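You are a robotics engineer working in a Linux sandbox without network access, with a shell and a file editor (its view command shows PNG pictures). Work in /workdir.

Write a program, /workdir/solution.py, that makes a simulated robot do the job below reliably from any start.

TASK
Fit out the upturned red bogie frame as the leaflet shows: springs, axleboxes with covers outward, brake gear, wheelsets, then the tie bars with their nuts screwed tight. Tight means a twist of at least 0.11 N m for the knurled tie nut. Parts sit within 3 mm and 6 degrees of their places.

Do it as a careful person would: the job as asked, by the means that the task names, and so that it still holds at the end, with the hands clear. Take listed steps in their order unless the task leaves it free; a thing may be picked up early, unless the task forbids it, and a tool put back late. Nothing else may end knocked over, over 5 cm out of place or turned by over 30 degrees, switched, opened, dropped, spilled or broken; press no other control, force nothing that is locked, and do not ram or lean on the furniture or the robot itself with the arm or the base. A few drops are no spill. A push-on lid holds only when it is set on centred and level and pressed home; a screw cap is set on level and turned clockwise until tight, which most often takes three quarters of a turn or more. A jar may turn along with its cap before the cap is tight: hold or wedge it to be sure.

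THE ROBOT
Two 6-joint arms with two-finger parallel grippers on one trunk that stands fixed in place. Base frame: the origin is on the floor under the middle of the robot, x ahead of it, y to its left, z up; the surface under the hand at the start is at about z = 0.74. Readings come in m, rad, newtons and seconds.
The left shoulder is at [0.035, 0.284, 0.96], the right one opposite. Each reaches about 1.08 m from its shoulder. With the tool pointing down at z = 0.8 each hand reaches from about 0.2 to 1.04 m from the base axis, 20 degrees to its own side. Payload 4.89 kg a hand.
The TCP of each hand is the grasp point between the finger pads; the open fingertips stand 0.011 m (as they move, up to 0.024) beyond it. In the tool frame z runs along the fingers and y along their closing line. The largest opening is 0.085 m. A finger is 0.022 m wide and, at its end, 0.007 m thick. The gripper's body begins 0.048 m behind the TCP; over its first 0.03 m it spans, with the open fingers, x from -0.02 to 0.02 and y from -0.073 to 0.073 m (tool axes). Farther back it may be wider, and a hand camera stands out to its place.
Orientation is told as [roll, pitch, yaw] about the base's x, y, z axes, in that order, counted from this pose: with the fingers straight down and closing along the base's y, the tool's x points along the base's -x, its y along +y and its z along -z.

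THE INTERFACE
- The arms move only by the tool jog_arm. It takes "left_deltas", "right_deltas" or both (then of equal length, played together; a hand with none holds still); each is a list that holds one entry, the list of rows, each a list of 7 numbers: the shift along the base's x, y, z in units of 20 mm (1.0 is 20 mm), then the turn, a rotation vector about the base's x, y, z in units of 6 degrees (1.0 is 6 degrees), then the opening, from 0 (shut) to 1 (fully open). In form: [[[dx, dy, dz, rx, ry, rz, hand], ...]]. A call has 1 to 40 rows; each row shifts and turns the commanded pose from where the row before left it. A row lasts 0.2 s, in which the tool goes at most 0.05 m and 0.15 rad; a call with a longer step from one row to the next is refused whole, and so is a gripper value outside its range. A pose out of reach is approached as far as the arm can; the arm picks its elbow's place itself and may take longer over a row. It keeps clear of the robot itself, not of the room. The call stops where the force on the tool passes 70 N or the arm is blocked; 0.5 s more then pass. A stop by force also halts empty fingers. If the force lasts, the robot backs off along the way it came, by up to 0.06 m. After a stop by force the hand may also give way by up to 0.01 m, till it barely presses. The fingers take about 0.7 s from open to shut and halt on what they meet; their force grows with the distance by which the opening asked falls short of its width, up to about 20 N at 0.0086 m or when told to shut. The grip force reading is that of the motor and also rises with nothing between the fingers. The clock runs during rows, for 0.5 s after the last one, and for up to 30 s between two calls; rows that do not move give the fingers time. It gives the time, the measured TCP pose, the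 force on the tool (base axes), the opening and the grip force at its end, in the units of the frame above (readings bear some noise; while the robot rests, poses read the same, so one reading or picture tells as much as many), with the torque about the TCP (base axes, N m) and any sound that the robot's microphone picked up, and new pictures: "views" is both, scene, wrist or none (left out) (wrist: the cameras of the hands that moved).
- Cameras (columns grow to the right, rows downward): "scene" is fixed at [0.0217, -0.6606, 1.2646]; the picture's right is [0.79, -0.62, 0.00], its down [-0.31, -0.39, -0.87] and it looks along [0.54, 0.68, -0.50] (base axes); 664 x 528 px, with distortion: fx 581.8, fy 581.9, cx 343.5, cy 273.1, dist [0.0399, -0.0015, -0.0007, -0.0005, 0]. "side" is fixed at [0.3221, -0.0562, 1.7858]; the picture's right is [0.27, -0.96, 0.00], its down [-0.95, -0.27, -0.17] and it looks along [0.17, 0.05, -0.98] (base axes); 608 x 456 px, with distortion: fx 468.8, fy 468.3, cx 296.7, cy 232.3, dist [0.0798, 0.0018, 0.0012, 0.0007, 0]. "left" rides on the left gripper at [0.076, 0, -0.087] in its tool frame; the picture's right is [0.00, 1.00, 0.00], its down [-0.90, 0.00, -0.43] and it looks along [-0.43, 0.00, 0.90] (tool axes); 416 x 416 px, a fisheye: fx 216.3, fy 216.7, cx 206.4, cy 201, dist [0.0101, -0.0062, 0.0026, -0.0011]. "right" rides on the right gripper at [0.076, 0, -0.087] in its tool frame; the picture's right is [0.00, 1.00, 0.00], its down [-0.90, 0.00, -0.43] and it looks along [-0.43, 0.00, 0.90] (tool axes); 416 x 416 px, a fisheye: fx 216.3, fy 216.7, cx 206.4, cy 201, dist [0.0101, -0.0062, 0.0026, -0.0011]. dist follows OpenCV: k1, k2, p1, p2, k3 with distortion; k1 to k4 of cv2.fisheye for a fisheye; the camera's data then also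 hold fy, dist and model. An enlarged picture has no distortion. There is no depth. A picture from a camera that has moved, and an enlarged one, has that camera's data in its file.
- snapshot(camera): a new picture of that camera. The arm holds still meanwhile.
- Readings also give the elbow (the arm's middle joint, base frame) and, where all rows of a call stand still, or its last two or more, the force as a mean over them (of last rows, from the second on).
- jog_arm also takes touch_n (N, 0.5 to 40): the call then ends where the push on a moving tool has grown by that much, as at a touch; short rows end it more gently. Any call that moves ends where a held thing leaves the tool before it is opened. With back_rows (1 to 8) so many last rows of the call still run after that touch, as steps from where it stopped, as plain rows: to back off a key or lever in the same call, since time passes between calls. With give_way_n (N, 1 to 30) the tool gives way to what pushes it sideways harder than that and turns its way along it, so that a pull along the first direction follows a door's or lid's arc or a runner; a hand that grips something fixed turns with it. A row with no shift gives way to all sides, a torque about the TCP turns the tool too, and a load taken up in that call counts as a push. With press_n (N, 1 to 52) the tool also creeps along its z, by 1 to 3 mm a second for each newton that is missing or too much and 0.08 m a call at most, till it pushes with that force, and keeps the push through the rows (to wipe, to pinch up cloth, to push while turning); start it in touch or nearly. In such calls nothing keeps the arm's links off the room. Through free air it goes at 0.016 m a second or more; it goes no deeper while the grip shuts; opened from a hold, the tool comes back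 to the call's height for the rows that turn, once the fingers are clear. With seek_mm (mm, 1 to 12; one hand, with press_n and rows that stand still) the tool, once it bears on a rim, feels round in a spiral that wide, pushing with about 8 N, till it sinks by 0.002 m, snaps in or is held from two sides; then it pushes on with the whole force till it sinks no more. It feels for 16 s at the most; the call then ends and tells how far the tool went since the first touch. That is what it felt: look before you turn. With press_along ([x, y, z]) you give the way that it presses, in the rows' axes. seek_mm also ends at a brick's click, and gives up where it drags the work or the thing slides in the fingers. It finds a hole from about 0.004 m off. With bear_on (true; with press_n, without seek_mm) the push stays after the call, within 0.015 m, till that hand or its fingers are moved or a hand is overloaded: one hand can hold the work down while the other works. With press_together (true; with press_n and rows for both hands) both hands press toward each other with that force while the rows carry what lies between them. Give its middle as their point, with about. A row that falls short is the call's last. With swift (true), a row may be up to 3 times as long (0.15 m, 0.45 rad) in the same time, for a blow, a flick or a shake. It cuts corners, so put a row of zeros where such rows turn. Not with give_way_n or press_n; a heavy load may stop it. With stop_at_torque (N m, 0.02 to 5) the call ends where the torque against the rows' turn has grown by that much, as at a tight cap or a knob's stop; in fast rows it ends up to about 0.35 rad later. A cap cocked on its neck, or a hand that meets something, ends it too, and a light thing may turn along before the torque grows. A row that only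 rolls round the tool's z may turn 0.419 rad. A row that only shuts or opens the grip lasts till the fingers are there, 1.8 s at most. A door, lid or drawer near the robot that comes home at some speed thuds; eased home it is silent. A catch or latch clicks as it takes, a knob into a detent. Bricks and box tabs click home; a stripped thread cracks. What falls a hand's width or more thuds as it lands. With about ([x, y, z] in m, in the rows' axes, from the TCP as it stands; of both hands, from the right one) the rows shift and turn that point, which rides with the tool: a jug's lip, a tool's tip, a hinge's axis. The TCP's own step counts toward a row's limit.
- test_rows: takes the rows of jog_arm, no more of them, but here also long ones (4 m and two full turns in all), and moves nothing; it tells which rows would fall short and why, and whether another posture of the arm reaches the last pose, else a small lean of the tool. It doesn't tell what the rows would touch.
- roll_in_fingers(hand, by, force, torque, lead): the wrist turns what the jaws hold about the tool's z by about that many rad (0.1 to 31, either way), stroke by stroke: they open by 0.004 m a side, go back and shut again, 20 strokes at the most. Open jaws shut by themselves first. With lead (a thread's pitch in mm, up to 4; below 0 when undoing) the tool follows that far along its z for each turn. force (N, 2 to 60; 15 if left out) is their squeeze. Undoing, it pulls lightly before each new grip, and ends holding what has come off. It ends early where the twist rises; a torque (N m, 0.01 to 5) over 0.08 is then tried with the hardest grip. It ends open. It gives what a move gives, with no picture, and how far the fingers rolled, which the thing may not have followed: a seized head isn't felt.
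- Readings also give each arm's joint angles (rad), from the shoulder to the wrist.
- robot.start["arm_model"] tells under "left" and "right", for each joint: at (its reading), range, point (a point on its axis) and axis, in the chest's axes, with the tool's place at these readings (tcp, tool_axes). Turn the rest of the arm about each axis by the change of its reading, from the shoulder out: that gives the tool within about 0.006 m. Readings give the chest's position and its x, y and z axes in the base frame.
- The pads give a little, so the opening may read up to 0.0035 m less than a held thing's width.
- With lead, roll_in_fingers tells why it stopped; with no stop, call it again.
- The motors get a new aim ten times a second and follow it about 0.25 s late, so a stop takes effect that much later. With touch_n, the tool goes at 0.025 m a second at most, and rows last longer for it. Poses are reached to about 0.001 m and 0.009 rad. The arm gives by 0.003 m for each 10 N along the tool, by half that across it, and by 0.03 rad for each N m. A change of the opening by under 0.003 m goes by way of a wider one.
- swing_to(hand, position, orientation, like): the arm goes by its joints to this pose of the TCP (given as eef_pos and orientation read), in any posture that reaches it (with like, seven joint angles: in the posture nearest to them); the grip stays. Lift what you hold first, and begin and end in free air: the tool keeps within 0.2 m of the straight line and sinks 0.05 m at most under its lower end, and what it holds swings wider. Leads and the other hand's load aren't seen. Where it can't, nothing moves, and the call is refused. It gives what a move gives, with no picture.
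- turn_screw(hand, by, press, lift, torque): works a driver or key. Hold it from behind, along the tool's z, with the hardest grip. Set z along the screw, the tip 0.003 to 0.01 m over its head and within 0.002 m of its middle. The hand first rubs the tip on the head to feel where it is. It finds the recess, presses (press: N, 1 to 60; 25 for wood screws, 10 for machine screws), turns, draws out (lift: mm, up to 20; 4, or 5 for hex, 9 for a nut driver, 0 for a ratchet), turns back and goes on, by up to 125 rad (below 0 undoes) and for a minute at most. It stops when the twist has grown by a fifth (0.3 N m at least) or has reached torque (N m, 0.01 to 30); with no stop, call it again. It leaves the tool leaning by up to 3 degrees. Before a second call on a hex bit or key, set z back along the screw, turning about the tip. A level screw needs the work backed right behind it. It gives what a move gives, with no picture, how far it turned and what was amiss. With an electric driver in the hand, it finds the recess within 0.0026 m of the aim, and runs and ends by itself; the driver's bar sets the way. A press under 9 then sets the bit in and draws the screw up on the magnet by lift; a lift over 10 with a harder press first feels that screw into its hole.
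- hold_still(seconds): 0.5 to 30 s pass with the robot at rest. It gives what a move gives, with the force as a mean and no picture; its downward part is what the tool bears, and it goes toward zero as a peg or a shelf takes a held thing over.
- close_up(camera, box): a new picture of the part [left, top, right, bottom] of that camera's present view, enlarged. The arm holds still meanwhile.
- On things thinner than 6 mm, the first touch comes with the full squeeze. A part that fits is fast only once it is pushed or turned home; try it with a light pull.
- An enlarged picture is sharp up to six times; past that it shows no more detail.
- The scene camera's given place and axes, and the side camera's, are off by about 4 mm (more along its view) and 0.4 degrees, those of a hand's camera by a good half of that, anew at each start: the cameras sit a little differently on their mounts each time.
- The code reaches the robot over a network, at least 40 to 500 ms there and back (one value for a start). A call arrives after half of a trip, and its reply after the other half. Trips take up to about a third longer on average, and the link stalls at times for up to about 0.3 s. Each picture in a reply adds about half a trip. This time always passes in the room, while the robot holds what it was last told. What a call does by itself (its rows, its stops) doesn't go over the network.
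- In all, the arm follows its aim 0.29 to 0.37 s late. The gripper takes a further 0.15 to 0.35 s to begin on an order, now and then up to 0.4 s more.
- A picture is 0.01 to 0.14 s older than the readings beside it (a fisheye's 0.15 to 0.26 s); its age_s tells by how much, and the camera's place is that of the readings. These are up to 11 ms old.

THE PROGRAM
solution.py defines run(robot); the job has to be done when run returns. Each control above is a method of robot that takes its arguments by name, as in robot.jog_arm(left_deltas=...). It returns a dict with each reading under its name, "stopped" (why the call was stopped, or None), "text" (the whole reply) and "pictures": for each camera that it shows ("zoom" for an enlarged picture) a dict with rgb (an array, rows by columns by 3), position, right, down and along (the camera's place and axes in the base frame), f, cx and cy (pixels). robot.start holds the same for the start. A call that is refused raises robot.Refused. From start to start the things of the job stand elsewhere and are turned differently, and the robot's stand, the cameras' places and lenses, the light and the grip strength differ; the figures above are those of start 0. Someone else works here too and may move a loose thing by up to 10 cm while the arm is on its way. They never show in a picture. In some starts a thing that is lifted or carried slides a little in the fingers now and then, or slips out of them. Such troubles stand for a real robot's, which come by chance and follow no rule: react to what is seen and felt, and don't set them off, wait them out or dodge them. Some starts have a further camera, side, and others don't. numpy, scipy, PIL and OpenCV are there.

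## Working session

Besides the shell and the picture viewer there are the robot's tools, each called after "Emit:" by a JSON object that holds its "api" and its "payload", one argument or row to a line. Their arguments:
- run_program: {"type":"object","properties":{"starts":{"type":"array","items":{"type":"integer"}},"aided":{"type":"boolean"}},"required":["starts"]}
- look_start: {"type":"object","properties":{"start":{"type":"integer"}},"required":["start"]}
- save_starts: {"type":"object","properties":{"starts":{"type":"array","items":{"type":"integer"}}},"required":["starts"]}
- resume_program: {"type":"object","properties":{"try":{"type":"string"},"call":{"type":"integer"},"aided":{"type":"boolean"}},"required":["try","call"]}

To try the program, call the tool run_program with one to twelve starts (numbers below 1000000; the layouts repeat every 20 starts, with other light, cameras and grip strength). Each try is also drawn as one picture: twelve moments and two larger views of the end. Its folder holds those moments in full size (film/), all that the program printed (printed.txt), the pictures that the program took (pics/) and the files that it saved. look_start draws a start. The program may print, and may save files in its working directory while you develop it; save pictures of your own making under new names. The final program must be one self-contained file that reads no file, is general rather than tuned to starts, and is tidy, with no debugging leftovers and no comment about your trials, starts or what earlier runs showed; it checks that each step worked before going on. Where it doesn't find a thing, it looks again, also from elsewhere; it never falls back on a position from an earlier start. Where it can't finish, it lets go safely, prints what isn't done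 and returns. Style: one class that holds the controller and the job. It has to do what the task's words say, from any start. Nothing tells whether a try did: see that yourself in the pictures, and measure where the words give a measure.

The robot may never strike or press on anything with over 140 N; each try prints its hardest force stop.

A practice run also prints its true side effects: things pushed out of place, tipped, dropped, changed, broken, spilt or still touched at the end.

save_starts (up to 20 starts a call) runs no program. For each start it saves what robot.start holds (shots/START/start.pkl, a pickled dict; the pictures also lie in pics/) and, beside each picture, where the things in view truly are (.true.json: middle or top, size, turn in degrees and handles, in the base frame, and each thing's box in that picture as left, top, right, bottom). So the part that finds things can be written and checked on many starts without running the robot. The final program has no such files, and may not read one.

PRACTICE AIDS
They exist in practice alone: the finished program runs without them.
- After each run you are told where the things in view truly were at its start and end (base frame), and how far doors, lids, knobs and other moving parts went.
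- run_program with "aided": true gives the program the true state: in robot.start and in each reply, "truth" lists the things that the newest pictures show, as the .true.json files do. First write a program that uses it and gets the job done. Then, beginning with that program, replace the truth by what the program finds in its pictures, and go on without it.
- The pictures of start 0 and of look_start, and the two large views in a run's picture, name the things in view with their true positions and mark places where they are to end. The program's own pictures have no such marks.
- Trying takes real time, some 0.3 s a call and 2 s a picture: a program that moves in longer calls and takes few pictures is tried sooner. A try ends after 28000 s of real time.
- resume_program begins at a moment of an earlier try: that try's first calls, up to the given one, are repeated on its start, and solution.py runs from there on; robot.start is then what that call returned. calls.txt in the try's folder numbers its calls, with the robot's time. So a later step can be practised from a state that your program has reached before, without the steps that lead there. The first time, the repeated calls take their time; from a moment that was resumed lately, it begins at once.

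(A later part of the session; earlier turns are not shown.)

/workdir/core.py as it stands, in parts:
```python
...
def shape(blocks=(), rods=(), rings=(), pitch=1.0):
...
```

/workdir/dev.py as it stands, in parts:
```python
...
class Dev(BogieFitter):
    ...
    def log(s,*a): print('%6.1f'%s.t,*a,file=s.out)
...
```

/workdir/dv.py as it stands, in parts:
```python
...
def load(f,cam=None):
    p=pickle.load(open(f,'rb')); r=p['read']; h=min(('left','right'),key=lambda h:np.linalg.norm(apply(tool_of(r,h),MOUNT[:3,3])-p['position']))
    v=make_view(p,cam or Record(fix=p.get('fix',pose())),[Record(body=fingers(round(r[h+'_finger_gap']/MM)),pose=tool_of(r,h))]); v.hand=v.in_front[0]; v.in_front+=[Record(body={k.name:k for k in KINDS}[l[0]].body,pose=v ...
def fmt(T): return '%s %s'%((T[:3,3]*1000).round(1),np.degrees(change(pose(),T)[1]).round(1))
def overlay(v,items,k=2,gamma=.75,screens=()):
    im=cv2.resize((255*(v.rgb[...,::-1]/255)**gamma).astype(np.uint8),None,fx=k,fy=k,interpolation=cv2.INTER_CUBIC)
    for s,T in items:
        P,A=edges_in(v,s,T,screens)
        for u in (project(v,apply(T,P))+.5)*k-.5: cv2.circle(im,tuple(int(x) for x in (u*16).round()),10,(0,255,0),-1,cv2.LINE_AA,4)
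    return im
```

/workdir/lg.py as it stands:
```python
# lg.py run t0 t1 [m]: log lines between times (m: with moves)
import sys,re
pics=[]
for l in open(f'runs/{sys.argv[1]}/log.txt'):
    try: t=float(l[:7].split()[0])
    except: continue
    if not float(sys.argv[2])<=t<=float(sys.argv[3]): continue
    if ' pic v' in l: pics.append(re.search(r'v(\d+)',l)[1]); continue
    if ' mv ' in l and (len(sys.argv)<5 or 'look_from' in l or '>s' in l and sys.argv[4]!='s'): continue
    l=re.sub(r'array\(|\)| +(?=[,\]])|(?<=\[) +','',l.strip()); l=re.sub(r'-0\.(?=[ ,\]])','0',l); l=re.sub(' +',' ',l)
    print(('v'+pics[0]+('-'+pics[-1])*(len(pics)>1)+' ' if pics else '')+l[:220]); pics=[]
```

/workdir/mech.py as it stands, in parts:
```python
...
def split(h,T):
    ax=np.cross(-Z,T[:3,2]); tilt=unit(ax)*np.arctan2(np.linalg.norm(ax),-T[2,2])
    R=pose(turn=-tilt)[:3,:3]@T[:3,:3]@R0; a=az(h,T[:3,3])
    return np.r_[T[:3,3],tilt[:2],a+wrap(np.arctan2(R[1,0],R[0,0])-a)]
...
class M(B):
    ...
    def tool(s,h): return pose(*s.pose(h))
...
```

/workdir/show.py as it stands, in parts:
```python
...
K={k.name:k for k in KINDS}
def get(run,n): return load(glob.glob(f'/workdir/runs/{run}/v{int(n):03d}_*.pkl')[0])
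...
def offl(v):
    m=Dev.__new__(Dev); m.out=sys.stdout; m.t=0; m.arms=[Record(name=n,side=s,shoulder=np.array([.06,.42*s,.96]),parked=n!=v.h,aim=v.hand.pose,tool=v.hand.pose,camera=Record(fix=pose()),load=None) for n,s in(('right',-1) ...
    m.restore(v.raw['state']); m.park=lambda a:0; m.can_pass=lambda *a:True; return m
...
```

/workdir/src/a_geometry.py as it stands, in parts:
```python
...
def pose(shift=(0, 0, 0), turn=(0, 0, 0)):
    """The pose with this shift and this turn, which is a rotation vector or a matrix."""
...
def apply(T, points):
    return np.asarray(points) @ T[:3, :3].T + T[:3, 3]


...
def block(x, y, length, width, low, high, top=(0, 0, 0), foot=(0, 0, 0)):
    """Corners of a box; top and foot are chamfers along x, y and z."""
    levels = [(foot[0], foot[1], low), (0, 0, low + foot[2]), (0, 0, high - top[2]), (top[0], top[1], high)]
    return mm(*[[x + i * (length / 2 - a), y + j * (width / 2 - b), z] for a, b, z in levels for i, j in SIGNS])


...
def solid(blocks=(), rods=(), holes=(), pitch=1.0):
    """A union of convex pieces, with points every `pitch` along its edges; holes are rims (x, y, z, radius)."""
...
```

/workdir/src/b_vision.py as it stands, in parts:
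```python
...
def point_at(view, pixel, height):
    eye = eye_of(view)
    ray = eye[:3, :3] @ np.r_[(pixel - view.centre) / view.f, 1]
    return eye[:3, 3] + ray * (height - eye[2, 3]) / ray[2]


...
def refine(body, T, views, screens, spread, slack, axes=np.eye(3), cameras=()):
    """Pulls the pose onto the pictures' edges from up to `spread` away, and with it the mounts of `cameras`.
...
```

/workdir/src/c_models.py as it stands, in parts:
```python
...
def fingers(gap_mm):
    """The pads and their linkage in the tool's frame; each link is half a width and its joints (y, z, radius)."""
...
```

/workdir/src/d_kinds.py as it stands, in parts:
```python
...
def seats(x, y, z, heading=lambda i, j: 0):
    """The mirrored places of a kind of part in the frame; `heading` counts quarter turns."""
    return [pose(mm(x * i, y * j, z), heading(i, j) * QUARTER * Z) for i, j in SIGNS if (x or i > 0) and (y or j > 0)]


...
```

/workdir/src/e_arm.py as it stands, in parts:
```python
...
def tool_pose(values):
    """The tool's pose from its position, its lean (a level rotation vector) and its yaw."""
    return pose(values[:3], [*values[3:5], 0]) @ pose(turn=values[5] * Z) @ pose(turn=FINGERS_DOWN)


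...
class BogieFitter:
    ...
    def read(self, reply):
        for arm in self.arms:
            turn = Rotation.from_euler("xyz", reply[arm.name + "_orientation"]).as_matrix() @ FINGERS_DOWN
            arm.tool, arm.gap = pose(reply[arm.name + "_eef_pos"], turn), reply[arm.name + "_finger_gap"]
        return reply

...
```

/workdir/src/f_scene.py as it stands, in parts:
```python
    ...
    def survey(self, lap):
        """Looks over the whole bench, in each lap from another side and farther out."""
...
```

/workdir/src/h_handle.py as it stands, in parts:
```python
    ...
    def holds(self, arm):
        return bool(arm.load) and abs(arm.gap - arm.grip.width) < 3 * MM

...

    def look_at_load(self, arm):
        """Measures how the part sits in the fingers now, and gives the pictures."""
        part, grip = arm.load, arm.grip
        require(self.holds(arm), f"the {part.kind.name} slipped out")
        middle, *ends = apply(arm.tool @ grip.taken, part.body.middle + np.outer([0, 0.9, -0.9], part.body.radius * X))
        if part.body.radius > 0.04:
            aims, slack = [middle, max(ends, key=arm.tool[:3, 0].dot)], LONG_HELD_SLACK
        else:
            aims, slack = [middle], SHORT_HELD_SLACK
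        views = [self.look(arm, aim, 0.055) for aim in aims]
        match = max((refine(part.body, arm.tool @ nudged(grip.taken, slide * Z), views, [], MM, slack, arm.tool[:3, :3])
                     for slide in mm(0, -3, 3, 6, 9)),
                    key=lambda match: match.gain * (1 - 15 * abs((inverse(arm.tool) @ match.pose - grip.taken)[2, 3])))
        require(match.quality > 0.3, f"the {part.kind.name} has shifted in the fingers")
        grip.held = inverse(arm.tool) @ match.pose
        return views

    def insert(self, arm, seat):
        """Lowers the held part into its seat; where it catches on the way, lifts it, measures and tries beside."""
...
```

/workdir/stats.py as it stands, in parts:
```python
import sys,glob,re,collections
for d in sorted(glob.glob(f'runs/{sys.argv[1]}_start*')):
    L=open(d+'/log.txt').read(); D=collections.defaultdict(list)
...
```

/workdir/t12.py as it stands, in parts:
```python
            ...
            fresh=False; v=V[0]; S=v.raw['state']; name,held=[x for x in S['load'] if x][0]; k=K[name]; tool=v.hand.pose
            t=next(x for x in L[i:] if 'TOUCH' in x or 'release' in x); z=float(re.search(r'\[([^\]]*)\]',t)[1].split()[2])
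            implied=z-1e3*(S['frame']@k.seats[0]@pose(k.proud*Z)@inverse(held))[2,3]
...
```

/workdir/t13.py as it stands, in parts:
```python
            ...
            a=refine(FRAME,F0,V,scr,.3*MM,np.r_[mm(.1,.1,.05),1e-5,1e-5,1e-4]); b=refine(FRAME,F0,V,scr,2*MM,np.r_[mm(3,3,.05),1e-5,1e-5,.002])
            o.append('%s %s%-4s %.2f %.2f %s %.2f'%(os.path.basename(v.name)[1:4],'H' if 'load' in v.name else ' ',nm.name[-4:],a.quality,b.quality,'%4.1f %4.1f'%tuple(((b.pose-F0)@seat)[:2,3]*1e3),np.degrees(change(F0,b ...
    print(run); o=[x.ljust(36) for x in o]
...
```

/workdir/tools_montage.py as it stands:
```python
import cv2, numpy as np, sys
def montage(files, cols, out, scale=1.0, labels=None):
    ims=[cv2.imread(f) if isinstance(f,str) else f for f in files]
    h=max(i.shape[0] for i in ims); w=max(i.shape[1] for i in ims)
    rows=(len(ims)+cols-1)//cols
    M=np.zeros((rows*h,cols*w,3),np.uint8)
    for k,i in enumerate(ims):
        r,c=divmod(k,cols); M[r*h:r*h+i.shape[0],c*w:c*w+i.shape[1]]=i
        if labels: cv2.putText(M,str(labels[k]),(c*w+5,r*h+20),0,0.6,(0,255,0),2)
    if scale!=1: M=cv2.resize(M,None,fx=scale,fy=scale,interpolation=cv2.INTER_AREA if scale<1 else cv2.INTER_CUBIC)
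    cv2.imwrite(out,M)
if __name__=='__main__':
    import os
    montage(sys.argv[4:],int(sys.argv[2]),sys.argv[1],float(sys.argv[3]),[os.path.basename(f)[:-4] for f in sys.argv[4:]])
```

View /workdir/tmp/a.png

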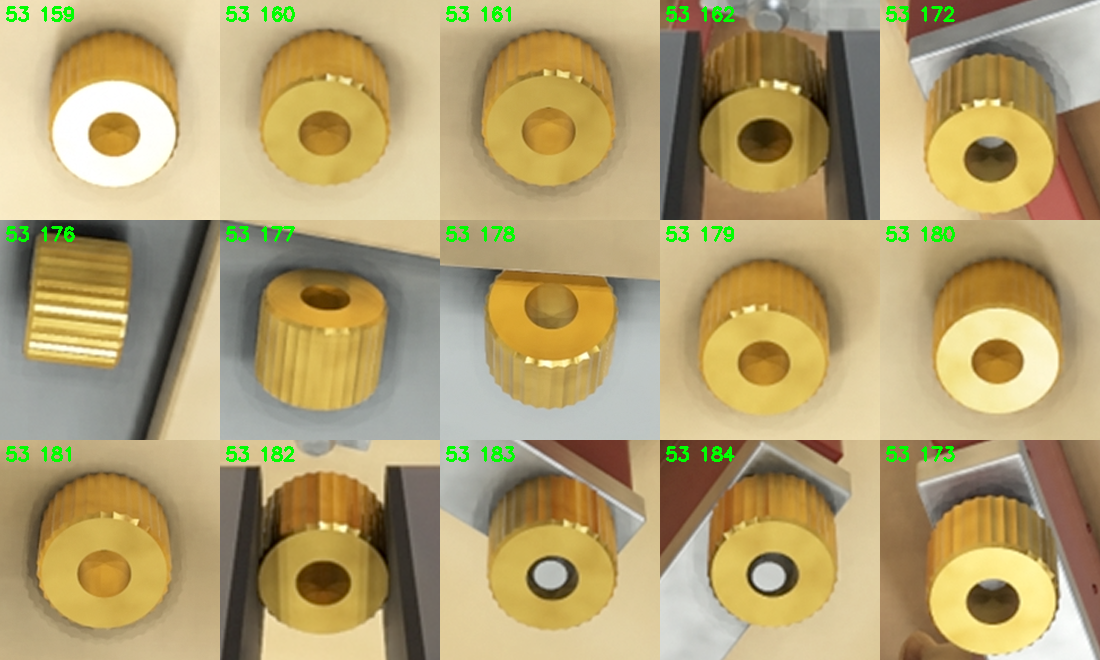

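```bash
cd /workdir && python lg.py 012_start49 240 400 | cut -c1-200; python lg.py 012_start50 600 760 m | grep -v "insert\|release\|park" | cut -c1-200;  python lg.py 012_start50 915 945 m | grep -v "insert\|release\|park" | cut -c1-200
```

```text
251.9 DEPTH spring 0 -0.7
v033-034 265.7 stands True q0.65 [-0.4 0.2] -0.03
265.7 SEAT spring True q0.77 [0.6 0.3 0.1] tilt 0.4 cpu 47
v035-036 275.4 ident spring q0.72 [477. -233.3 749.2] tilt 0
275.4 plan spring None cpu 19.1
275.4 plan spring None cpu 21.5
275.4 plan spring None cpu 20.9
275.4 plan spring None cpu 2.0
275.4 plan spring None cpu 2.0
275.4 !! Trying again: the spring can't be gripped where it lies.
v037-038 317.1 ident spring q0.74 [476.8 -233.4 749.] tilt 0
v039-040 327.8 stands True q0.78 [0.4 -0.2] -0.06
327.8 SEAT spring False q0.00 [0.7 -0.1 0.4] tilt 0.2 cpu 120
v041-042 337.7 ident spring q0.81 [851.8 -186. 749.] tilt 0
337.7 plan spring ('right', [0., 0., 0.25], [0, 0, 1.45], [0., 0, 20.3], 'gap 30 margin 7.0' cpu 0.1
v043 356.1 pregrasp spring q0.88 [-0.2 -0.2 0] [0. 0 0.]
v044 360.4 held spring q0.68 [0 -0.6 0.3] [0 -0.1 0.]
360.4 stands True q0.67 [0.2 -0.3] 0.00
372.3 DEPTH spring 0 -0.2
v045-046 386.7 stands True q0.72 [-0.1 0.] 0.07
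386.7 SEAT spring True q0.74 [0.7 0.1 0.1] tilt 0.5 cpu 122
v047-048 396.5 ident spring q0.76 [476.9 -233.4 748.8] tilt 0
396.5 plan spring None cpu 16.8
396.5 plan spring None cpu 20.6
396.5 plan spring None cpu 20.2
396.5 plan spring None cpu 2.0
396.5 plan spring None cpu 2.0
396.5 !! Trying again: the spring can't be gripped where it lies.
v076-077 611.1 ident nut q0.42 [766.6 -422. 749.2] tilt 90
611.1 ident axlebox q0.70 [775.8 -425. 751.5] tilt 90
611.1 plan axlebox None cpu 0.0
611.1 plan axlebox ('right', [0.87, -0.39, -1.99], [-0.53, 0.32, -2.11], [-2.2, 0., 23.8], 'gap 46 margin 2.5' cpu 0.6
628.6 mv r pick>t True [755.7 -466.8 786.8] [0.87 -0.38 -1.99] e [-1.2 0.8 -0.7] 0.002 gap 46.4 [0.2, -0.3, -1.2]
v078 630.5 mv r pick True [758.9 -460.1 780.1] [0.87 -0.39 -1.99] e [-1.4 -0.3 -1.3] 0.003 gap 46.4 [-0.6, 0.1, -0.2]
638.9 mv r pick False [768. -444.5 770.7] [0.86 -0.39 -1.99] e [-0.4 -3. 3.6] 0.007 gap 46.4 [-0.1, 0.5, -0.3] TOUCH
638.9 pregrasp axlebox q0.77 [0 0. 0.] [0 0 0.]
638.9 !! Trying again: the fingers met something by the axlebox.
v079-080 655.1 ident axlebox q0.65 [775.8 -425. 751.3] tilt 90
v081-082 666.3 stands True q0.68 [0. 0.3] 0.01
666.3 SEAT axlebox False q0.16 [1.1 -1.4 7.7] tilt 0.2 cpu 83
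v083-084 676.6 ident axlebox q0.64 [775.7 -425. 751.3] tilt 90
676.6 plan axlebox None cpu 0.0
676.6 plan axlebox ('right', [0.87, -0.39, -1.98], [-0.53, 0.32, -2.11], [-2.2, 0., 23.8], 'gap 46 margin 2.5' cpu 0.5
688.0 mv r pick>t True [757.6 -466.1 788.6] [0.87 -0.39 -1.98] e [1. 1.4 1.3] 0.004 gap 46.5 [-0.7, 0.3, 0.0]
v085 689.9 mv r pick True [760.7 -459.4 782.4] [0.87 -0.39 -1.99] e [0.5 0.2 1.2] 0.001 gap 46.5 [-0.2, 0.1, -0.3]
697.2 mv r pick False [768.9 -444.8 769.6] [0.86 -0.4 -1.98] e [0.5 -3.4 2.7] 0.013 gap 46.5 [0.3, -0.1, 0.6] TOUCH
697.2 pregrasp axlebox q0.75 [0.2 0.1 0.] [0. 0. -0.2]
697.2 !! Trying again: the fingers met something by the axlebox.
v086-087 713.3 ident axlebox q0.65 [775.7 -425.1 751.7] tilt 90
v088-089 724.3 stands True q0.68 [0.3 0] 0.01
724.3 SEAT axlebox False q0.15 [1.1 -1.8 7.1] tilt 0.4 cpu 88
v090-091 734.7 ident axlebox q0.62 [775.9 -425. 751.3] tilt 90
734.7 plan axlebox None cpu 0.0
734.7 plan axlebox ('right', [0.87, -0.39, -1.98], [-0.53, 0.32, -2.11], [-2.2, 0, 23.8], 'gap 46 margin 2.5' cpu 0.6
746.5 mv r pick>t True [758.3 -469.3 787.5] [0.87 -0.39 -1.98] e [1.5 -1.8 0.2] 0.006 gap 46.3 [-0.1, 1.5, 2.0]
v092 748.4 mv r pick False [759.9 -464.2 784.] [0.87 -0.39 -1.98] e [0. -4.5 2.8] 0.006 gap 46.3 [0.2, -0.2, -0.6] TOUCH
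757.0 mv r pick True [769.6 -442. 769.4] [0.86 -0.4 -1.99] e [1.5 -0.5 2.5] 0.011 gap 46.8 [0.5, -2.6, 3.5]
758.8 mv r pick True [770.6 -441.4 770.3] [0.86 -0.4 -1.98] e [1.9 0.2 2.6] 0.009 gap 32.0 [2.6, -1.5, 7.0]
758.8 pregrasp axlebox q0.75 [-0.2 0 0.] [0. 0. -0.2]
934.5 mv l pick>t True [899.9 97.3 799.6] [0. 0 0.12] e [0.3 0.8 -2.] 0.003 gap 21.5 [1.0, -0.2, -0.2]
v108 936.3 mv l pick True [899.8 96.9 790.2] [0. 0. 0.11] e [0. 0.5 -0.8] 0.002 gap 21.5 [-0.7, -0.2, -0.9]
939.6 mv l pick False [899.6 98.4 776.1] [0. 0. 0.12] e [-0.2 2. 9.6] 0.002 gap 21.5 [-0.7, -0.4, 1.6] TOUCH
939.6 pregrasp brake beam q0.58 [0.2 -0.1 -0.1] [0. 0 0.]
939.6 !! Trying again: the fingers met something by the brake beam.
```

```bash
cd /workdir && python lg.py 012_start50 900 935 | cut -c1-200; python show.py 012_start49 4 0.62 35 36 012_start50 76 77 78 106 107 108 -o
```

```text
v107 902.1 ident brake beam q0.25 [888.9 95.1 753.4] tilt 0
902.1 ident brake beam q0.52 [893.4 95.8 748.7] tilt 90
902.1 plan brake beam None cpu 0.0
902.1 plan brake beam None cpu 0.2
902.1 plan brake beam None cpu 0.2
902.1 plan brake beam ('left', [0., 0., 0.12], [0, 0, 0.], [6.2, 0., 18.], 'gap 21 margin 7.0' cpu 0.4
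```

View /workdir/tmp/a.png

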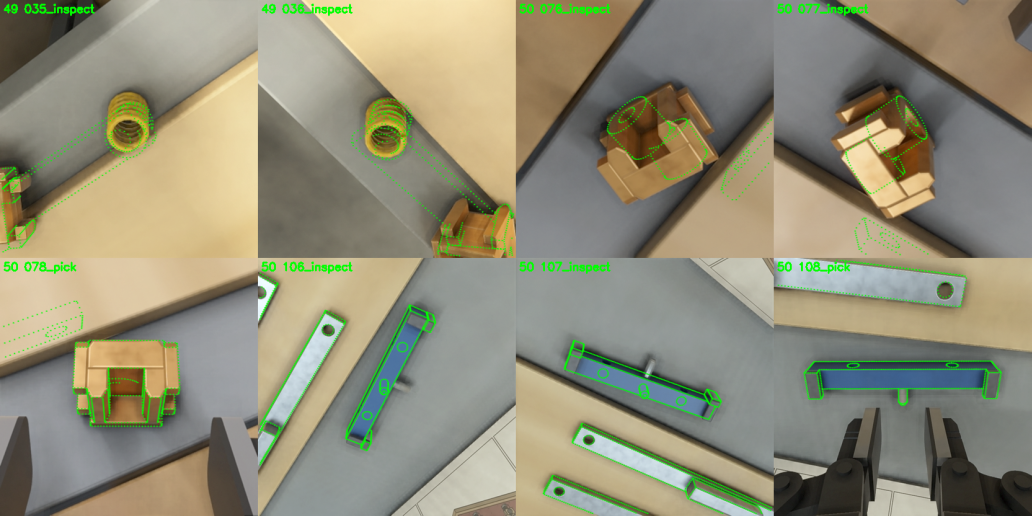

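```bash
cd /workdir && ls runs/012_start50/film | tr '\n' ' '; ls runs/012_start50/pics | head -8 | tr '\n' ' '; cat > /tmp/t.py <<'EOF'
import sys; sys.path.insert(0,'/workdir')
from show import *
ims=[]
for n in (77,78):
    v=get('012_start50',n); ims.append(overlay(v,[(solid([block(0,0,329.5,800,0,9)],pitch=1.5),v.raw['state']['board'])],1))
for f in sorted(glob.glob('/workdir/runs/012_start50/v0[12]*survey.pkl'))[-1:]:
    v=load(f); ims.append(overlay(v,[],1))
montage(ims,3,'/workdir/tmp/a.png',.8)
EOF
python /tmp/t.py
```

```text
00_0s.png 01_40s.png 02_69s.png 03_138s.png 04_199s.png 05_250s.png 06_344s.png 07_429s.png 08_598s.png 09_832s.png 10_928s.png 11_1075s.png 000_left.json 000_left.png 000_right.json 000_right.png 000_scene.json 000_scene.png 000_side.json 000_side.png Traceback (most recent call last):
  File "/tmp/t.py", line 5, in <module>
    v=get('012_start50',n); ims.append(overlay(v,[(solid([block(0,0,329.5,800,0,9)],pitch=1.5),v.raw['state']['board'])],1))
                                       ~~~~~~~^^^^^^^^^^^^^^^^^^^^^^^^^^^^^^^^^^^^^^^^^^^^^^^^^^^^^^^^^^^^^^^^^^^^^^^^^^^^^
  File "/workdir/dv.py", line 18, in overlay
    P,A=edges_in(v,s,T,screens)
        ~~~~~~~~^^^^^^^^^^^^^^^
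  File "SRC", line 267, in edges_in
    keep[keep] = unscreened(world[keep], eye, [thing for thing in view.in_front if thing.body is not body] + screens)
                                              ~~~~~~~~~~~~~~~~~~~~~~~~~~~~~~~~~~~~~~~~~~~~~~~~~~~~~~~~~~~~~^~~~~~~~~
TypeError: can only concatenate list (not "tuple") to list
```

View /workdir/tmp/a.png

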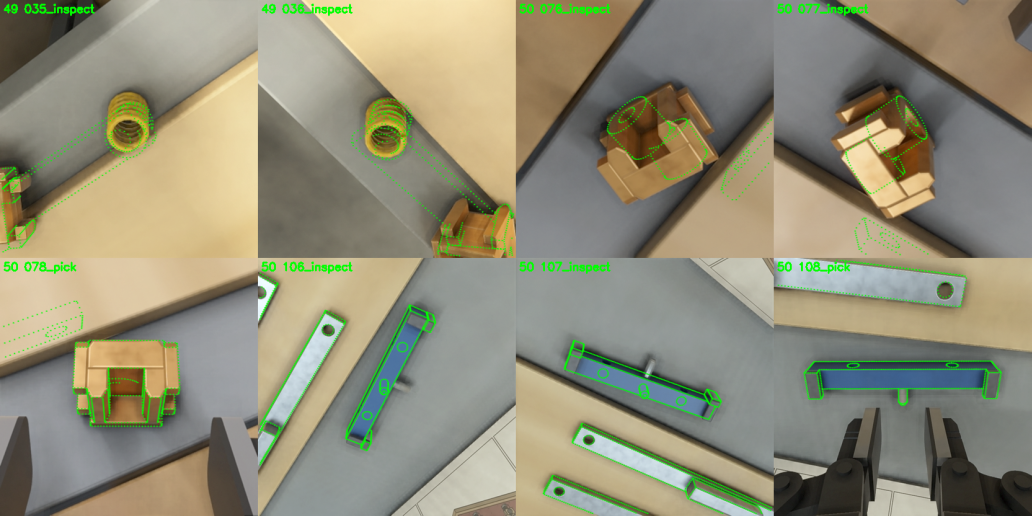

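```bash
cd /workdir && sed -i 's/gamma=.75,screens=())/gamma=.75,screens=[])/' dv.py && cat > /tmp/t.py <<'EOF'
import sys; sys.path.insert(0,'/workdir')
from show import *
ims=[]
for n in (78,):
    v=get('012_start50',n); ims.append(overlay(v,[(solid([block(0,0,329.5,800,0,9)],pitch=1.5),v.raw['state']['board'])],1))
for f in sorted(glob.glob('/workdir/runs/012_start50/v0[12]*survey.pkl'))[-1:]:
    v=load(f); ims.append(overlay(v,[],1))
ims.append(cv2.resize(cv2.imread('/workdir/runs/012_start50/pics/000_scene.png')[:,136:],(416,416),interpolation=cv2.INTER_AREA))
montage(ims,3,'/workdir/tmp/a.png',.85)
EOF
rm tmp/a.png; python /tmp/t.py
```

```text
(no output)
```

View /workdir/tmp/a.png

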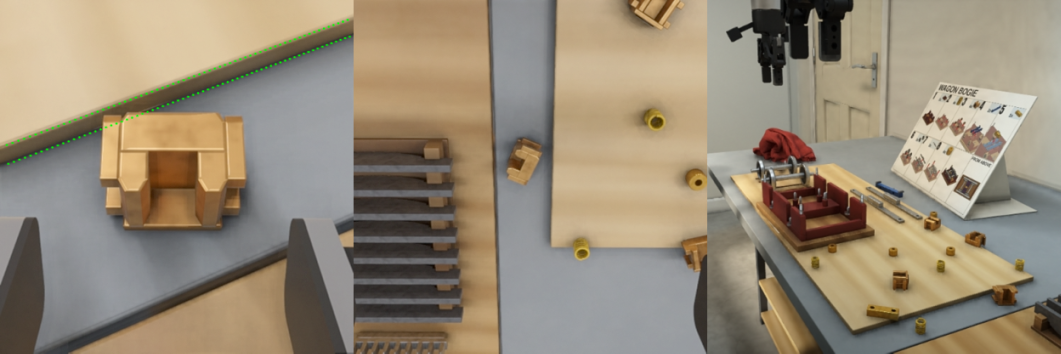

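```bash
cd /workdir && cat > /tmp/t.py <<'EOF'
import sys; sys.path.insert(0,'/workdir')
from show import *
ims=[];L=[]
for s in range(20):
    f=glob.glob(f'/workdir/shots/{s}/pics/*side.png') or glob.glob(f'/workdir/shots/{s}/pics/*scene.png')
    ims.append(cv2.resize(cv2.imread(f[0]),(380,285),interpolation=cv2.INTER_AREA)); L.append(str(s))
montage(ims,5,'/workdir/tmp/a.png',1,L)
EOF
rm tmp/a.png; python /tmp/t.py
```

```text
(no output)
```

View /workdir/tmp/a.png

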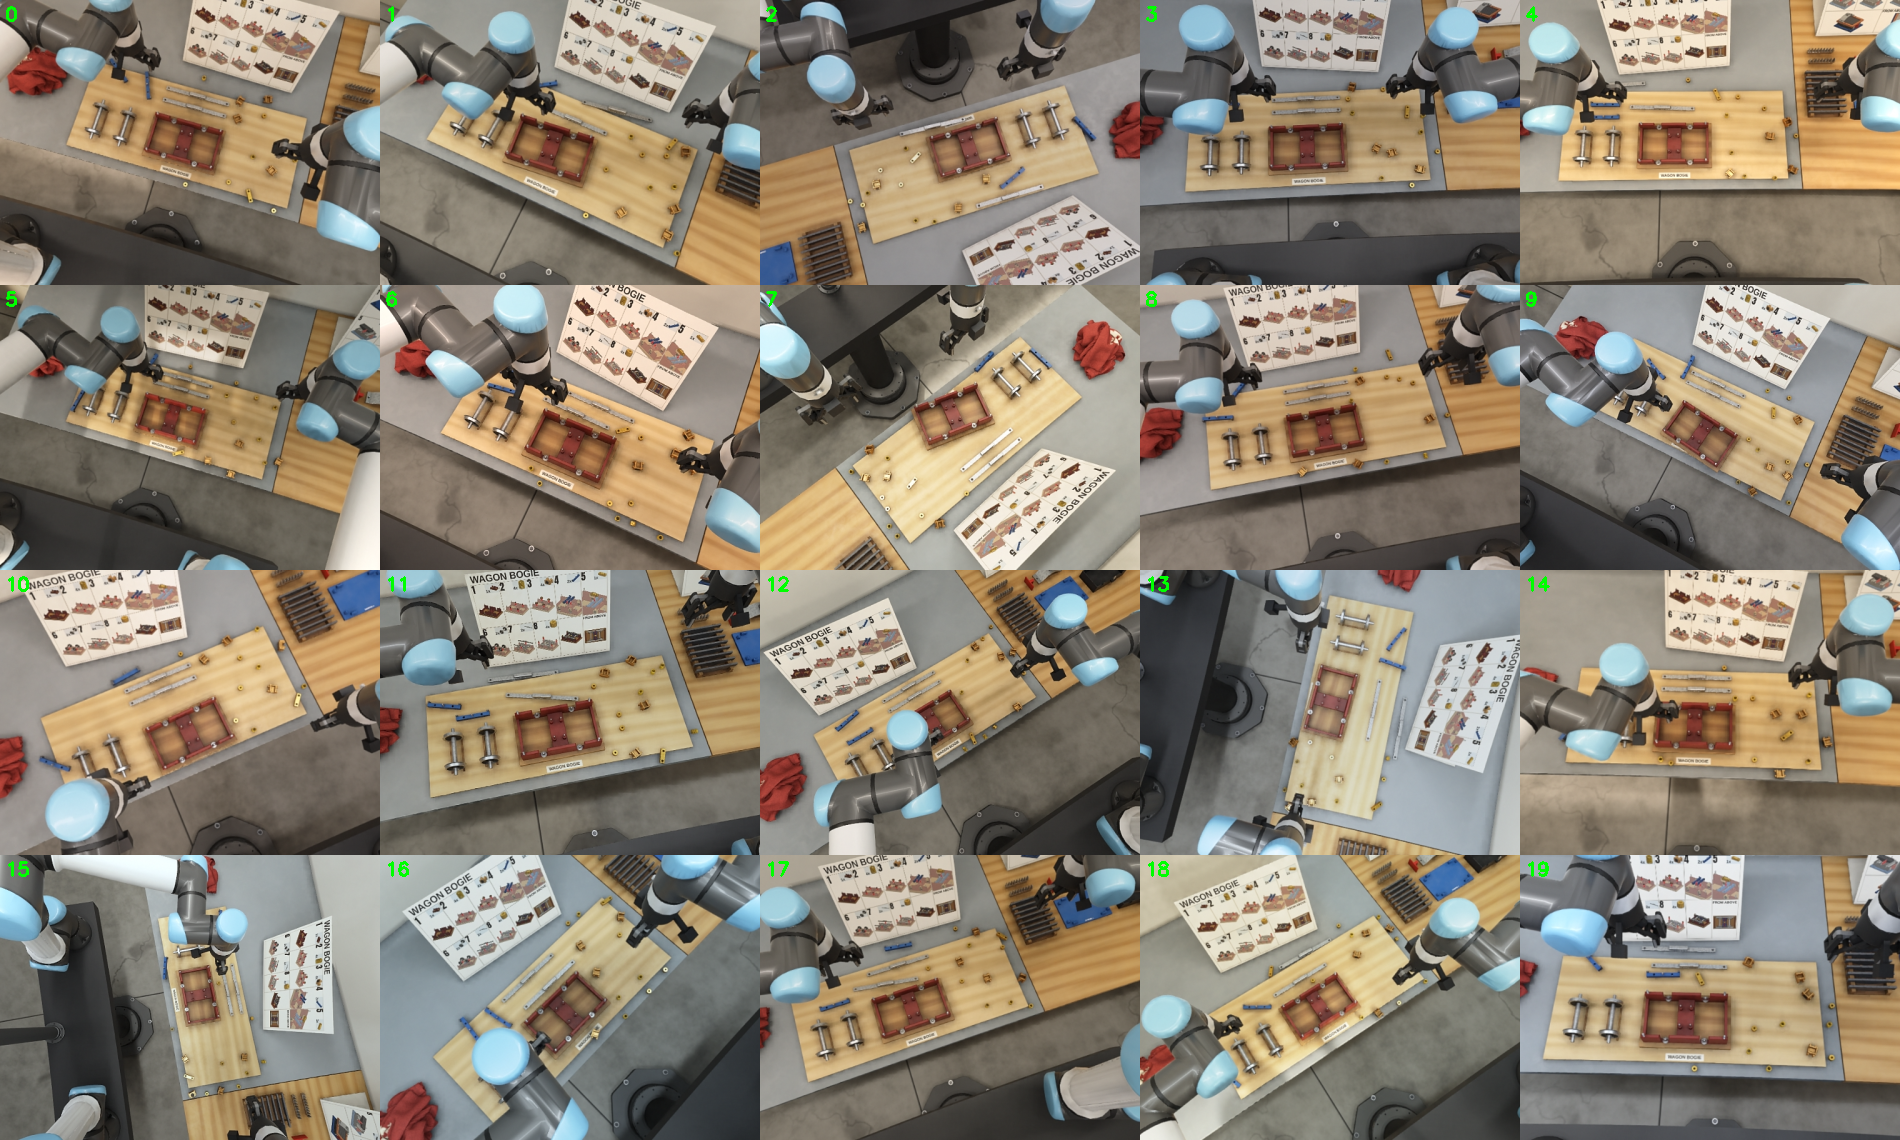

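```bash
cd /workdir && cat > /tmp/t.py <<'EOF'
import sys; sys.path.insert(0,'/workdir')
from show import *
fs=sorted(glob.glob('/workdir/runs/012_start50/v0[12]*survey.pkl'))[-2:]; V=[load(f) for f in fs]; B=get('012_start50',78).raw['state']['board']; print(fmt(B))
import json
for nm in('side','scene'):
    J=json.load(open(f'/workdir/runs/012_start50/pics/000_{nm}.json')); print(nm,{k:J[k] for k in J if k in('position',)})
a=V[1]; J=json.load(open('/workdir/runs/012_start50/pics/000_side.json')); im=cv2.imread('/workdir/runs/012_start50/pics/000_side.png')[...,::-1].astype(np.float32)
def side(P):
    R=np.array([J['right'],J['down'],J['along']]); p=(P-J['position'])@R.T; return cv2.projectPoints(p.reshape(-1,3),np.zeros(3),np.zeros(3),np.array([[J['f'],0,J['cx']],[0,J['fy'],J['cy']],[0,0,1.]]),np.array(J['dist']))[0].reshape(*P.shape[:2],2).astype(np.float32)
px=np.dstack(np.meshgrid(np.arange(10,120,2.),np.arange(190,380,2.))); ref=cv2.remap(cv2.GaussianBlur(a.rgb.astype(np.float32),(0,0),2),px.astype(np.float32),None,1)
for z in np.arange(.74,.84,.008):
    P=np.array([[point_at(a,p,z) for p in r] for r in px]); o=cv2.remap(im,side(P),None,1)
    print('%.3f %.2f'%(z,np.corrcoef(o.ravel(),ref.ravel())[0,1]),(point_at(a,np.array([127,190]),z)*1e3).round(),end=' | ')
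T=tool_pose([.768,-.4445,.7707,.86,-.39,-1.99]); print()
for b in fingers(46),HOUSING:
    P=apply(T,b.points)
    for y in(-.455,-.47,-.5,-.55):
        Q=P[(P[:,1]<y)&(P[:,0]>.76)]
        if len(Q): print(y,(Q[Q[:,2].argmin()]*1e3).round(),end=' ')
    print()
EOF
python /tmp/t.py
```

```text
[698.9  -0.1 740.4] [-0.   0.   0.1]
side {'position': [0.4126, -0.1584, 1.8175]}
scene {'position': [0.3147, -0.8427, 1.1059]}
0.740 -0.04 [ 783. -478.  740.] | 0.748 0.15 [ 780. -476.  748.] | 0.756 0.41 [ 776. -475.  756.] | 0.764 0.71 [ 773. -474.  764.] | 0.772 0.90 [ 769. -473.  772.] | 0.780 0.78 [ 765. -472.  780.] | 0.788 0.34 [ 762. -470.  788.] | 0.796 -0.07 [ 758. -469.  796.] | 0.804 -0.29 [ 755. -468.  804.] | 0.812 -0.32 [ 751. -467.  812.] | 0.820 -0.16 [ 748. -465.  820.] | 0.828 0.07 [ 744. -464.  828.] | 0.836 0.17 [ 741. -463.  836.] | 
-0.455 [ 796. -457.  757.] -0.47 [ 782. -479.  765.] -0.5 [ 777. -500.  781.] 
-0.455 [ 760. -534.  786.] -0.47 [ 760. -534.  786.] -0.5 [ 760. -534.  786.] -0.55 [ 766. -553.  797.] 
```

```bash
cd /workdir && cat > t15.py <<'EOF'
# per nut attempt: where the nut really was against the stud, as the hover picture has it (tool axes)
from show import *
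import re
STUD=solid(rods=pin(0,0,71.2,84.1,3,1.5,2),pitch=.5)
for d in sorted(glob.glob(f'runs/{sys.argv[1]}_start*')):
    run=d[5:]; L=open(d+'/log.txt').read().split('\n')
    for i,l in enumerate(L):
        if 'pic' in l and 'look_at_load' in l: n=re.search(r'v(\d+)',l)[1]
        if 'held nut' in l: h=np.array(re.search(r'\[([^\]]*)\]',l)[1].split(),float)
        if 'DEPTH nut' in l:
            v=get(run,n); S=v.raw['state']; F=S['frame']; R=v.hand.pose[:3,:3]; a=[np.array(x.replace(',',' ').split(),float) for x in re.findall(r'\[([^\]]*)\]',L[i-1])]
            k=min(range(4),key=lambda k:np.linalg.norm((F@NUT.seats[k])[:2,3]*1e3-a[0][:2])); T=F@pose(NUT.seats[k][:3,3]*[1,1,0])
            m=refine(STUD,T,[v],[],MM,np.r_[mm(2,2,.02),1e-4,1e-4,1e-4]); ds=(m.pose-T)[:3,3]@R*1e3; at=int(l.split()[-2]); e=a[2]@R+TRIAL_OFFSETS[at]*1e3
            f=lambda x:'%4.1f %4.1f'%tuple(x[:2])
            print(run[9:],n,'s%d'%k,v.h[0],'a%d'%at,'held',f(h[1:]),'| stud q%.1f'%m.quality,f(ds),'| hand',f(e),'| rel',f(e-ds),'| F',f(a[3]@R),'MISS' if float(l.split()[-1])>3 else '')
EOF
python t15.py 012
```

```text
42 122 s0 r a0 held -0.9 -0.4 | stud q0.5  0.3 -0.7 | hand  0.2 -0.5 | rel -0.1  0.1 | F -1.1  0.4 
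42 130 s1 r a0 held -0.7 -0.2 | stud q0.3 -0.1 -0.4 | hand -0.1  0.3 | rel  0.0  0.8 | F  0.2 -0.3 MISS
42 137 s1 r a1 held -0.7 -0.0 | stud q0.4  0.2 -0.2 | hand  0.0  0.2 | rel -0.2  0.4 | F  0.9 -1.1 MISS
42 138 s1 r a2 held -0.7  0.3 | stud q0.4  0.2 -0.1 | hand  0.7 -0.1 | rel  0.5 -0.0 | F -0.0 -0.3 
42 146 s2 r a0 held -0.4 -0.8 | stud q0.5  0.5 -0.4 | hand -0.8  0.0 | rel -1.3  0.5 | F  1.3 -0.5 MISS
42 153 s2 r a1 held -0.5 -0.8 | stud q0.4  0.9  0.7 | hand  0.5 -0.5 | rel -0.4 -1.3 | F  0.4  0.3 
42 161 s3 r a0 held -0.3 -0.9 | stud q0.3 -0.2 -0.3 | hand  0.2 -0.1 | rel  0.4  0.2 | F -0.4  0.2 
43 142 s0 r a0 held -1.1 -1.0 | stud q0.5  0.1 -0.6 | hand -0.7  0.6 | rel -0.8  1.2 | F -0.4  1.7 MISS
43 155 s0 r a0 held -1.3 -0.0 | stud q0.5 -0.1 -0.5 | hand  0.4 -0.8 | rel  0.5 -0.3 | F  0.0 -1.0 
43 163 s1 r a0 held -0.8 -0.1 | stud q0.4 -0.2 -0.2 | hand -0.2 -0.3 | rel  0.1 -0.0 | F -0.1 -0.2 
43 171 s2 r a0 held -0.7 -0.0 | stud q0.3 -0.3 -0.1 | hand  0.0 -0.2 | rel  0.3 -0.1 | F -0.4  0.4 
43 220 s3 r a0 held -1.1  0.9 | stud q0.6  0.2 -0.3 | hand -0.0 -0.3 | rel -0.3  0.0 | F -0.2  0.9 
46 156 s0 r a0 held -0.1 -0.2 | stud q0.5 -0.1 -0.4 | hand -0.1 -0.0 | rel -0.0  0.4 | F  0.6  0.3 MISS
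46 163 s0 r a1 held  0.1 -0.6 | stud q0.6  0.2 -0.4 | hand -0.2 -0.1 | rel -0.3  0.3 | F  0.1 -0.2 MISS
46 164 s0 r a2 held -0.0 -0.3 | stud q0.4  0.2 -0.1 | hand  1.1 -0.4 | rel  0.9 -0.3 | F -1.9 -1.5 
46 172 s1 r a0 held  0.2 -0.2 | stud q0.6  0.4  0.3 | hand  0.2  0.5 | rel -0.2  0.2 | F -0.2 -0.2 
46 180 s2 r a0 held  0.0 -0.5 | stud q0.5 -0.9 -0.0 | hand -0.3 -0.4 | rel  0.6 -0.4 | F -0.1 -1.0 
47 125 s0 r a0 held -0.6 -0.0 | stud q0.5  0.2 -0.3 | hand -0.1 -0.2 | rel -0.3  0.1 | F -0.2 -0.9 
47 133 s1 r a0 held -0.4 -0.6 | stud q0.5  0.1 -0.2 | hand  0.4 -0.2 | rel  0.3 -0.0 | F -0.1  0.5 
47 141 s2 r a0 held -0.8 -1.1 | stud q0.6 -0.1 -0.3 | hand  0.2 -0.4 | rel  0.3 -0.0 | F  1.3 -3.3 
47 157 s3 r a0 held -0.5 -0.8 | stud q0.5 -0.1 -0.3 | hand  0.1 -0.4 | rel  0.2 -0.1 | F -0.1 -0.9 
53 146 s0 r a0 held -1.0 -0.2 | stud q0.6  0.9 -0.8 | hand -0.1 -0.5 | rel -1.0  0.3 | F  1.3 -0.1 MISS
53 153 s0 r a1 held -0.9 -0.6 | stud q0.6  1.0 -0.6 | hand -0.3  0.5 | rel -1.3  1.1 | F -0.2  0.2 MISS
53 154 s0 r a2 held -0.7 -0.4 | stud q0.5  1.0 -0.7 | hand  1.2 -0.7 | rel  0.2 -0.0 | F -0.3 -0.2 
53 162 s1 r a0 held -0.7 -0.1 | stud q0.3  0.2 -0.3 | hand -0.6 -0.6 | rel -0.9 -0.3 | F -0.3 -0.4 MISS
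53 170 s1 r a1 held -0.7 -0.2 | stud q0.6  0.7 -0.4 | hand  0.1 -0.7 | rel -0.6 -0.3 | F  0.2 -0.4 MISS
53 171 s1 r a2 held -0.5 -0.4 | stud q0.4  0.9 -0.6 | hand  1.2 -0.3 | rel  0.2  0.3 | F  0.1  0.2 
53 182 s2 r a0 held -0.9 -0.4 | stud q0.6  0.7 -0.9 | hand -0.3 -0.4 | rel -1.0  0.5 | F  0.8  0.4 
58 136 s0 r a0 held -1.0 -0.4 | stud q0.6  0.5 -0.5 | hand  0.1 -0.2 | rel -0.4  0.3 | F  0.6 -0.3 MISS
58 143 s0 r a1 held -0.8 -0.7 | stud q0.5  0.3 -0.5 | hand  0.5 -0.6 | rel  0.1 -0.1 | F  0.1  0.2 
58 151 s1 r a0 held -1.1 -0.2 | stud q0.4  0.3 -0.6 | hand  0.5 -0.7 | rel  0.2 -0.1 | F -0.2  0.3 
58 159 s2 r a0 held -1.5 -0.3 | stud q0.5  0.0 -0.9 | hand -0.7 -0.3 | rel -0.7  0.5 | F -0.5 -0.3 MISS
58 166 s2 r a1 held -1.1  0.5 | stud q0.3 -0.1 -0.5 | hand  0.2 -0.6 | rel  0.3 -0.1 | F  0.0  0.4 
58 177 s3 r a0 held -0.9  0.9 | stud q0.6  0.3 -0.5 | hand  0.6 -0.6 | rel  0.3 -0.1 | F  0.8 -0.5 
```

```bash
cd /workdir && grep -h "stands False" runs/012_start*/log.txt | tr -s ' ' | tr '\n' ';'; echo; grep -h "FRAME" runs/012_start46/log.txt runs/012_start53/log.txt | cut -c1-62 | tr -s ' '| tr '\n' ';'; echo; for p in "42 axlebox 0 5.0" "46 axlebox 0 5.4" "46 spring 0 30.5" "53 spring 0 20.2" "42 bar 0 3.3"; do set -- $p; echo "== $p"; grep -B16 -A14 "$2 $3 $4" runs/012_start$1/log.txt | grep "held\|insert \|SEAT\|release" | head -5 | tr -s ' ' | cut -c1-150; done; grep -h " held" runs/012_start*/log.txt | grep -E "q0\.[0-4]" | tr -s ' '; python lg.py 012_start53 1060 1100 m | cut -c1-170 | grep -v "release\|ident"
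```

```text
 819.0 stands False q0.54 [ 0.8 -0.2] 0.13; 961.3 stands False q0.63 [-1.3 -0.5] -0.04;1818.2 stands False q0.64 [0.8 0.5] -0.04;1905.4 stands False q0.61 [0.8 0.4] -0.01;1605.8 stands False q0.62 [0.7 0.5] 0.01; 448.8 stands False q0.67 [0.6 0.5] 0.01; 674.2 stands False q0.58 [0.3 0.8] 0.02; 947.0 stands False q0.57 [1. 0.2] 0.07;
 48.6 FRAME [555.5 -49.6 749.7] [-0. 0. 90.3] q0.69 ['[ 0.; 176.2 FRAME [555.4 -49.7 749.7] [-0. 0. 90.2] q0.72 ['[ 0.; 844.9 FRAME [555.6 -49.5 749.7] [-0. -0. 90.2] q0.52 ['[ 0.; 996.8 FRAME [555.5 -49.9 749.5] [-0. 0. 90.2] q0.71 ['[ 0.;1054.6 FRAME [555.6 -49.9 749.6] [-0. -0. 90.3] q0.71 ['[ 0.;1851.8 FRAME [555.6 -49.9 749.6] [-0. -0. 90.2] q0.74 ['[ 0.;1939.4 FRAME [555.6 -49.7 749.6] [-0. 0. 90.2] q0.72 ['[ 0.; 55.3 FRAME [626.2 43.2 749.1] [ 0. -0. 87.1] q0.69 ['[-0.; 370.2 FRAME [626.2 43.2 749.2] [-0. -0. 87.1] q0.71 ['[-0.; 976.7 FRAME [626.5 43.2 749.2] [ 0. -0. 87.1] q0.49 ['[-0.;1163.8 FRAME [626.5 43.3 749.3] [-0. -0. 87.1] q0.58 ['[-0.;1446.5 FRAME [626.5 43.4 749.4] [ 0. -0. 87.1] q0.62 ['[-0.;
== 42 axlebox 0 5.0
 340.6 held axlebox q0.61 [-0. -0.1 0.8] [-0. -0. -0.]
 343.3 mv r insert True [ 720.7 -104.5 848.5] [ 0. -0. -1.57] e [-0.5 0.1 0.1] 0.004 gap 23.0 [-0.7, 0.2, -1.6] 
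 346.5 mv r insert False [ 721.1 -104.4 828.4] [ 0. -0. -1.57] e [-0.1 0.2 9. ] 0.002 gap 23.0 [-0.6, 0.4, -1.3] TOUCH
 347.4 mv r release True [ 721.2 -104.6 828.9] [ 0. 0. -1.57] e [ 0. -0. 0.5] 0.005 gap 23.0 [-3.0, 0.0, -0.7] 
 348.7 mv r release True [ 721.9 -104.9 828.7] [ 0. 0. -1.57] e [ 0.6 -0.3 0.2] 0.003 gap 31.0 [-0.1, 0.6, 0.1] 
== 46 axlebox 0 5.4
 427.4 held axlebox q0.71 [-0. -0.4 0.1] [-0. -0. 0.]
 430.0 mv r insert True [ 490. -106. 851.4] [-0. 0. 1.58] e [ 0.3 -1.1 1.5] 0.004 gap 22.9 [0.3, 0.3, -0.7] 
 437.4 mv r insert False [ 489.5 -104.6 830.3] [-0. 0. 1.58] e [-0.2 0.3 9.4] 0.006 gap 22.9 [0.0, 0.7, 0.0] TOUCH
 438.3 mv r release True [ 489.9 -104.7 830.4] [0. 0. 1.58] e [0.2 0.1 0.1] 0.005 gap 22.9 [0.3, 3.8, -0.6] 
 440.2 mv r release True [ 489.9 -104.7 830.3] [0. 0. 1.58] e [ 0.1 0.1 -0. ] 0.005 gap 31.4 [0.3, 0.1, 0.2] 
== 46 spring 0 30.5
 144.9 held spring q0.60 [-0. 0.4 -0.3] [-0. -0. 0.]
 147.4 mv r insert True [619.8 -97.2 848.4] [ 0. 0. -1.57] e [ 0.5 1.1 -0.2] 0.005 gap 13.2 [0.4, -0.2, -0.5] 
 150.7 mv r insert False [620.5 -98.4 835.1] [ 0. 0. -1.57] e [ 1.2 -0.1 13.5] 0.005 gap 13.2 [-0.3, 0.4, 0.4] TOUCH
 152.4 mv r insert True [620.5 -98.9 879.5] [-0. 0. -1.57] e [ 1.2 -0.6 0.9] 0.005 gap 13.2 [-0.3, 0.2, 0.0] 
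== 53 spring 0 20.2
 333.5 held spring q0.54 [-0. -0.5 0.1] [-0. -0. -0.]
 336.6 mv r insert True [565.8 106.1 849.2] [-0. -0. -1.62] e [-0. -0.4 0.6] 0.004 gap 13.3 [0.7, 0.1, -0.1] 
 340.4 mv r insert False [566.2 105.9 824.8] [-0. 0. -1.62] e [ 0.4 -0.6 3.2] 0.004 gap 13.3 [-0.7, 0.0, -1.2] TOUCH
 342.6 mv r insert True [566.6 106.3 878.9] [-0. -0. -1.62] e [ 0.8 -0.2 0.3] 0.004 gap 13.0 [-0.1, -0.3, -0.3] 
== 42 bar 0 3.3
 817.5 held tie bar q0.53 [-1. -0.6 -1.1] [-0. 1. -0.2]
 819.7 mv r insert True [590.4 -50.5 866.9] [0.01 0. 1.57] e [-0.5 1.2 -0.7] 0.005 gap 11.6 [-0.1, 0.3, -2.3] 
 824.5 mv r insert False [590.9 -51.7 849.9] [ 0.02 -0. 1.56] e [ 0. -0. 7.3] 0.007 gap 11.6 [-0.3, 1.7, -1.8] TOUCH
 825.4 mv r release True [591.1 -51.2 850.4] [0.02 0. 1.57] e [0.2 0.5 0.5] 0.003 gap 11.6 [-0.8, -0.1, -2.3] 
 826.9 mv r release True [591.1 -51.2 850.4] [0.02 0. 1.57] e [0.2 0.3 0.4] 0.002 gap 20.6 [0.1, 0.0, -0.2] 
 765.4 held tie bar q0.26 [-1.3 0.5 -0.3] [-0. -0. 0.1]
 304.8 held spring q0.47 [-0. -0.4 3.4] [-0. -0. -0.]
 927.1 held tie bar q0.47 [-0.9 0.6 -2.4] [-0. 0.4 -0.1]
1060.4 mv r pick>t True [582.7 -119.1 811.2] [0. 0 1.14] e [0.4 -0.1 0.5] 0.003 gap 31.6 [0.3, 0.2, 0.0]
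v136 1062.3 mv r pick True [582.1 -119.5 800.2] [0. 0 1.14] e [-0.1 -0.2 0.] 0.003 gap 31.6 [-0.2, 0.3, -0.4]
1064.8 mv r pick True [582.8 -118.1 776.2] [0 0 1.14] e [0.6 1.2 0.5] 0.004 gap 31.6 [-0.6, -0.5, -0.5]
1066.7 mv r pick True [582.4 -118.1 775.1] [0. 0 1.14] e [0.1 0.9 -0.6] 0.002 gap 0.1 [0.9, -0.5, -0.8]
1066.7 pregrasp nut q0.83 [-0.1 -0.3 0.] [0 0. 0.]
1066.7 !! Trying again: the fingers didn't shut squarely on the nut.
v139-140 1090.4 SCAN [0, 0, 0, 0, 0, 1, 4] cpu 4 ['nut q0.76 [557.5 -181.5 755.3] tilt 0', 'tie bar q0.34 [501.6 -109.2 749.] tilt 76']
```

```bash
cd /workdir && python lg.py 012_start42 765 766; python lg.py 012_start53 927 928; cat > /tmp/t.py <<'EOF'
import sys,re; sys.path.insert(0,'/workdir')
from show import *
ims=[]
for run,t in(('012_start42','765.4'),('012_start53','927.1')):
    V=[get(run,re.search(r'v(\d+)',l)[1]) for l in open(f'/workdir/runs/{run}/log.txt') if l.split()[0]==t and 'pic' in l]
    v=V[0]; m=offl(v); arm=m.arms[v.h=='left']; name,held=[x for x in v.raw['state']['load'] if x][0]; k=K[name]
    arm.load=Record(kind=k,body=k.body); arm.gap=k.holds[0].width; arm.grip=Record(held=held,taken=held,width=arm.gap); it=iter(V); m.look=lambda *a:next(it); m.look_at_load(arm)
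    ims+=[overlay(x,[(k.body,arm.tool@arm.grip.held)],2)[:,200:-200] for x in V]
montage(ims,4,'/workdir/tmp/a.png',.7)
EOF
rm tmp/a.png; python /tmp/t.py
```

```text
v108-109 765.4 held tie bar q0.26 [-1.3 0.5 -0.3] [0 0 0.1]
765.4 stands True q0.64 [0.1 0.1] 0.13
v115-116 927.1 held tie bar q0.47 [-0.9 0.6 -2.4] [0 0.4 -0.1]
927.1 stands True q0.55 [-0.4 0.1] 0.09
   0.0  held tie bar q0.26 [-1.3  0.5 -0.3] [-0.  -0.   0.1]
   0.0  held tie bar q0.47 [-0.9  0.6 -2.4] [-0.   0.4 -0.1]
```

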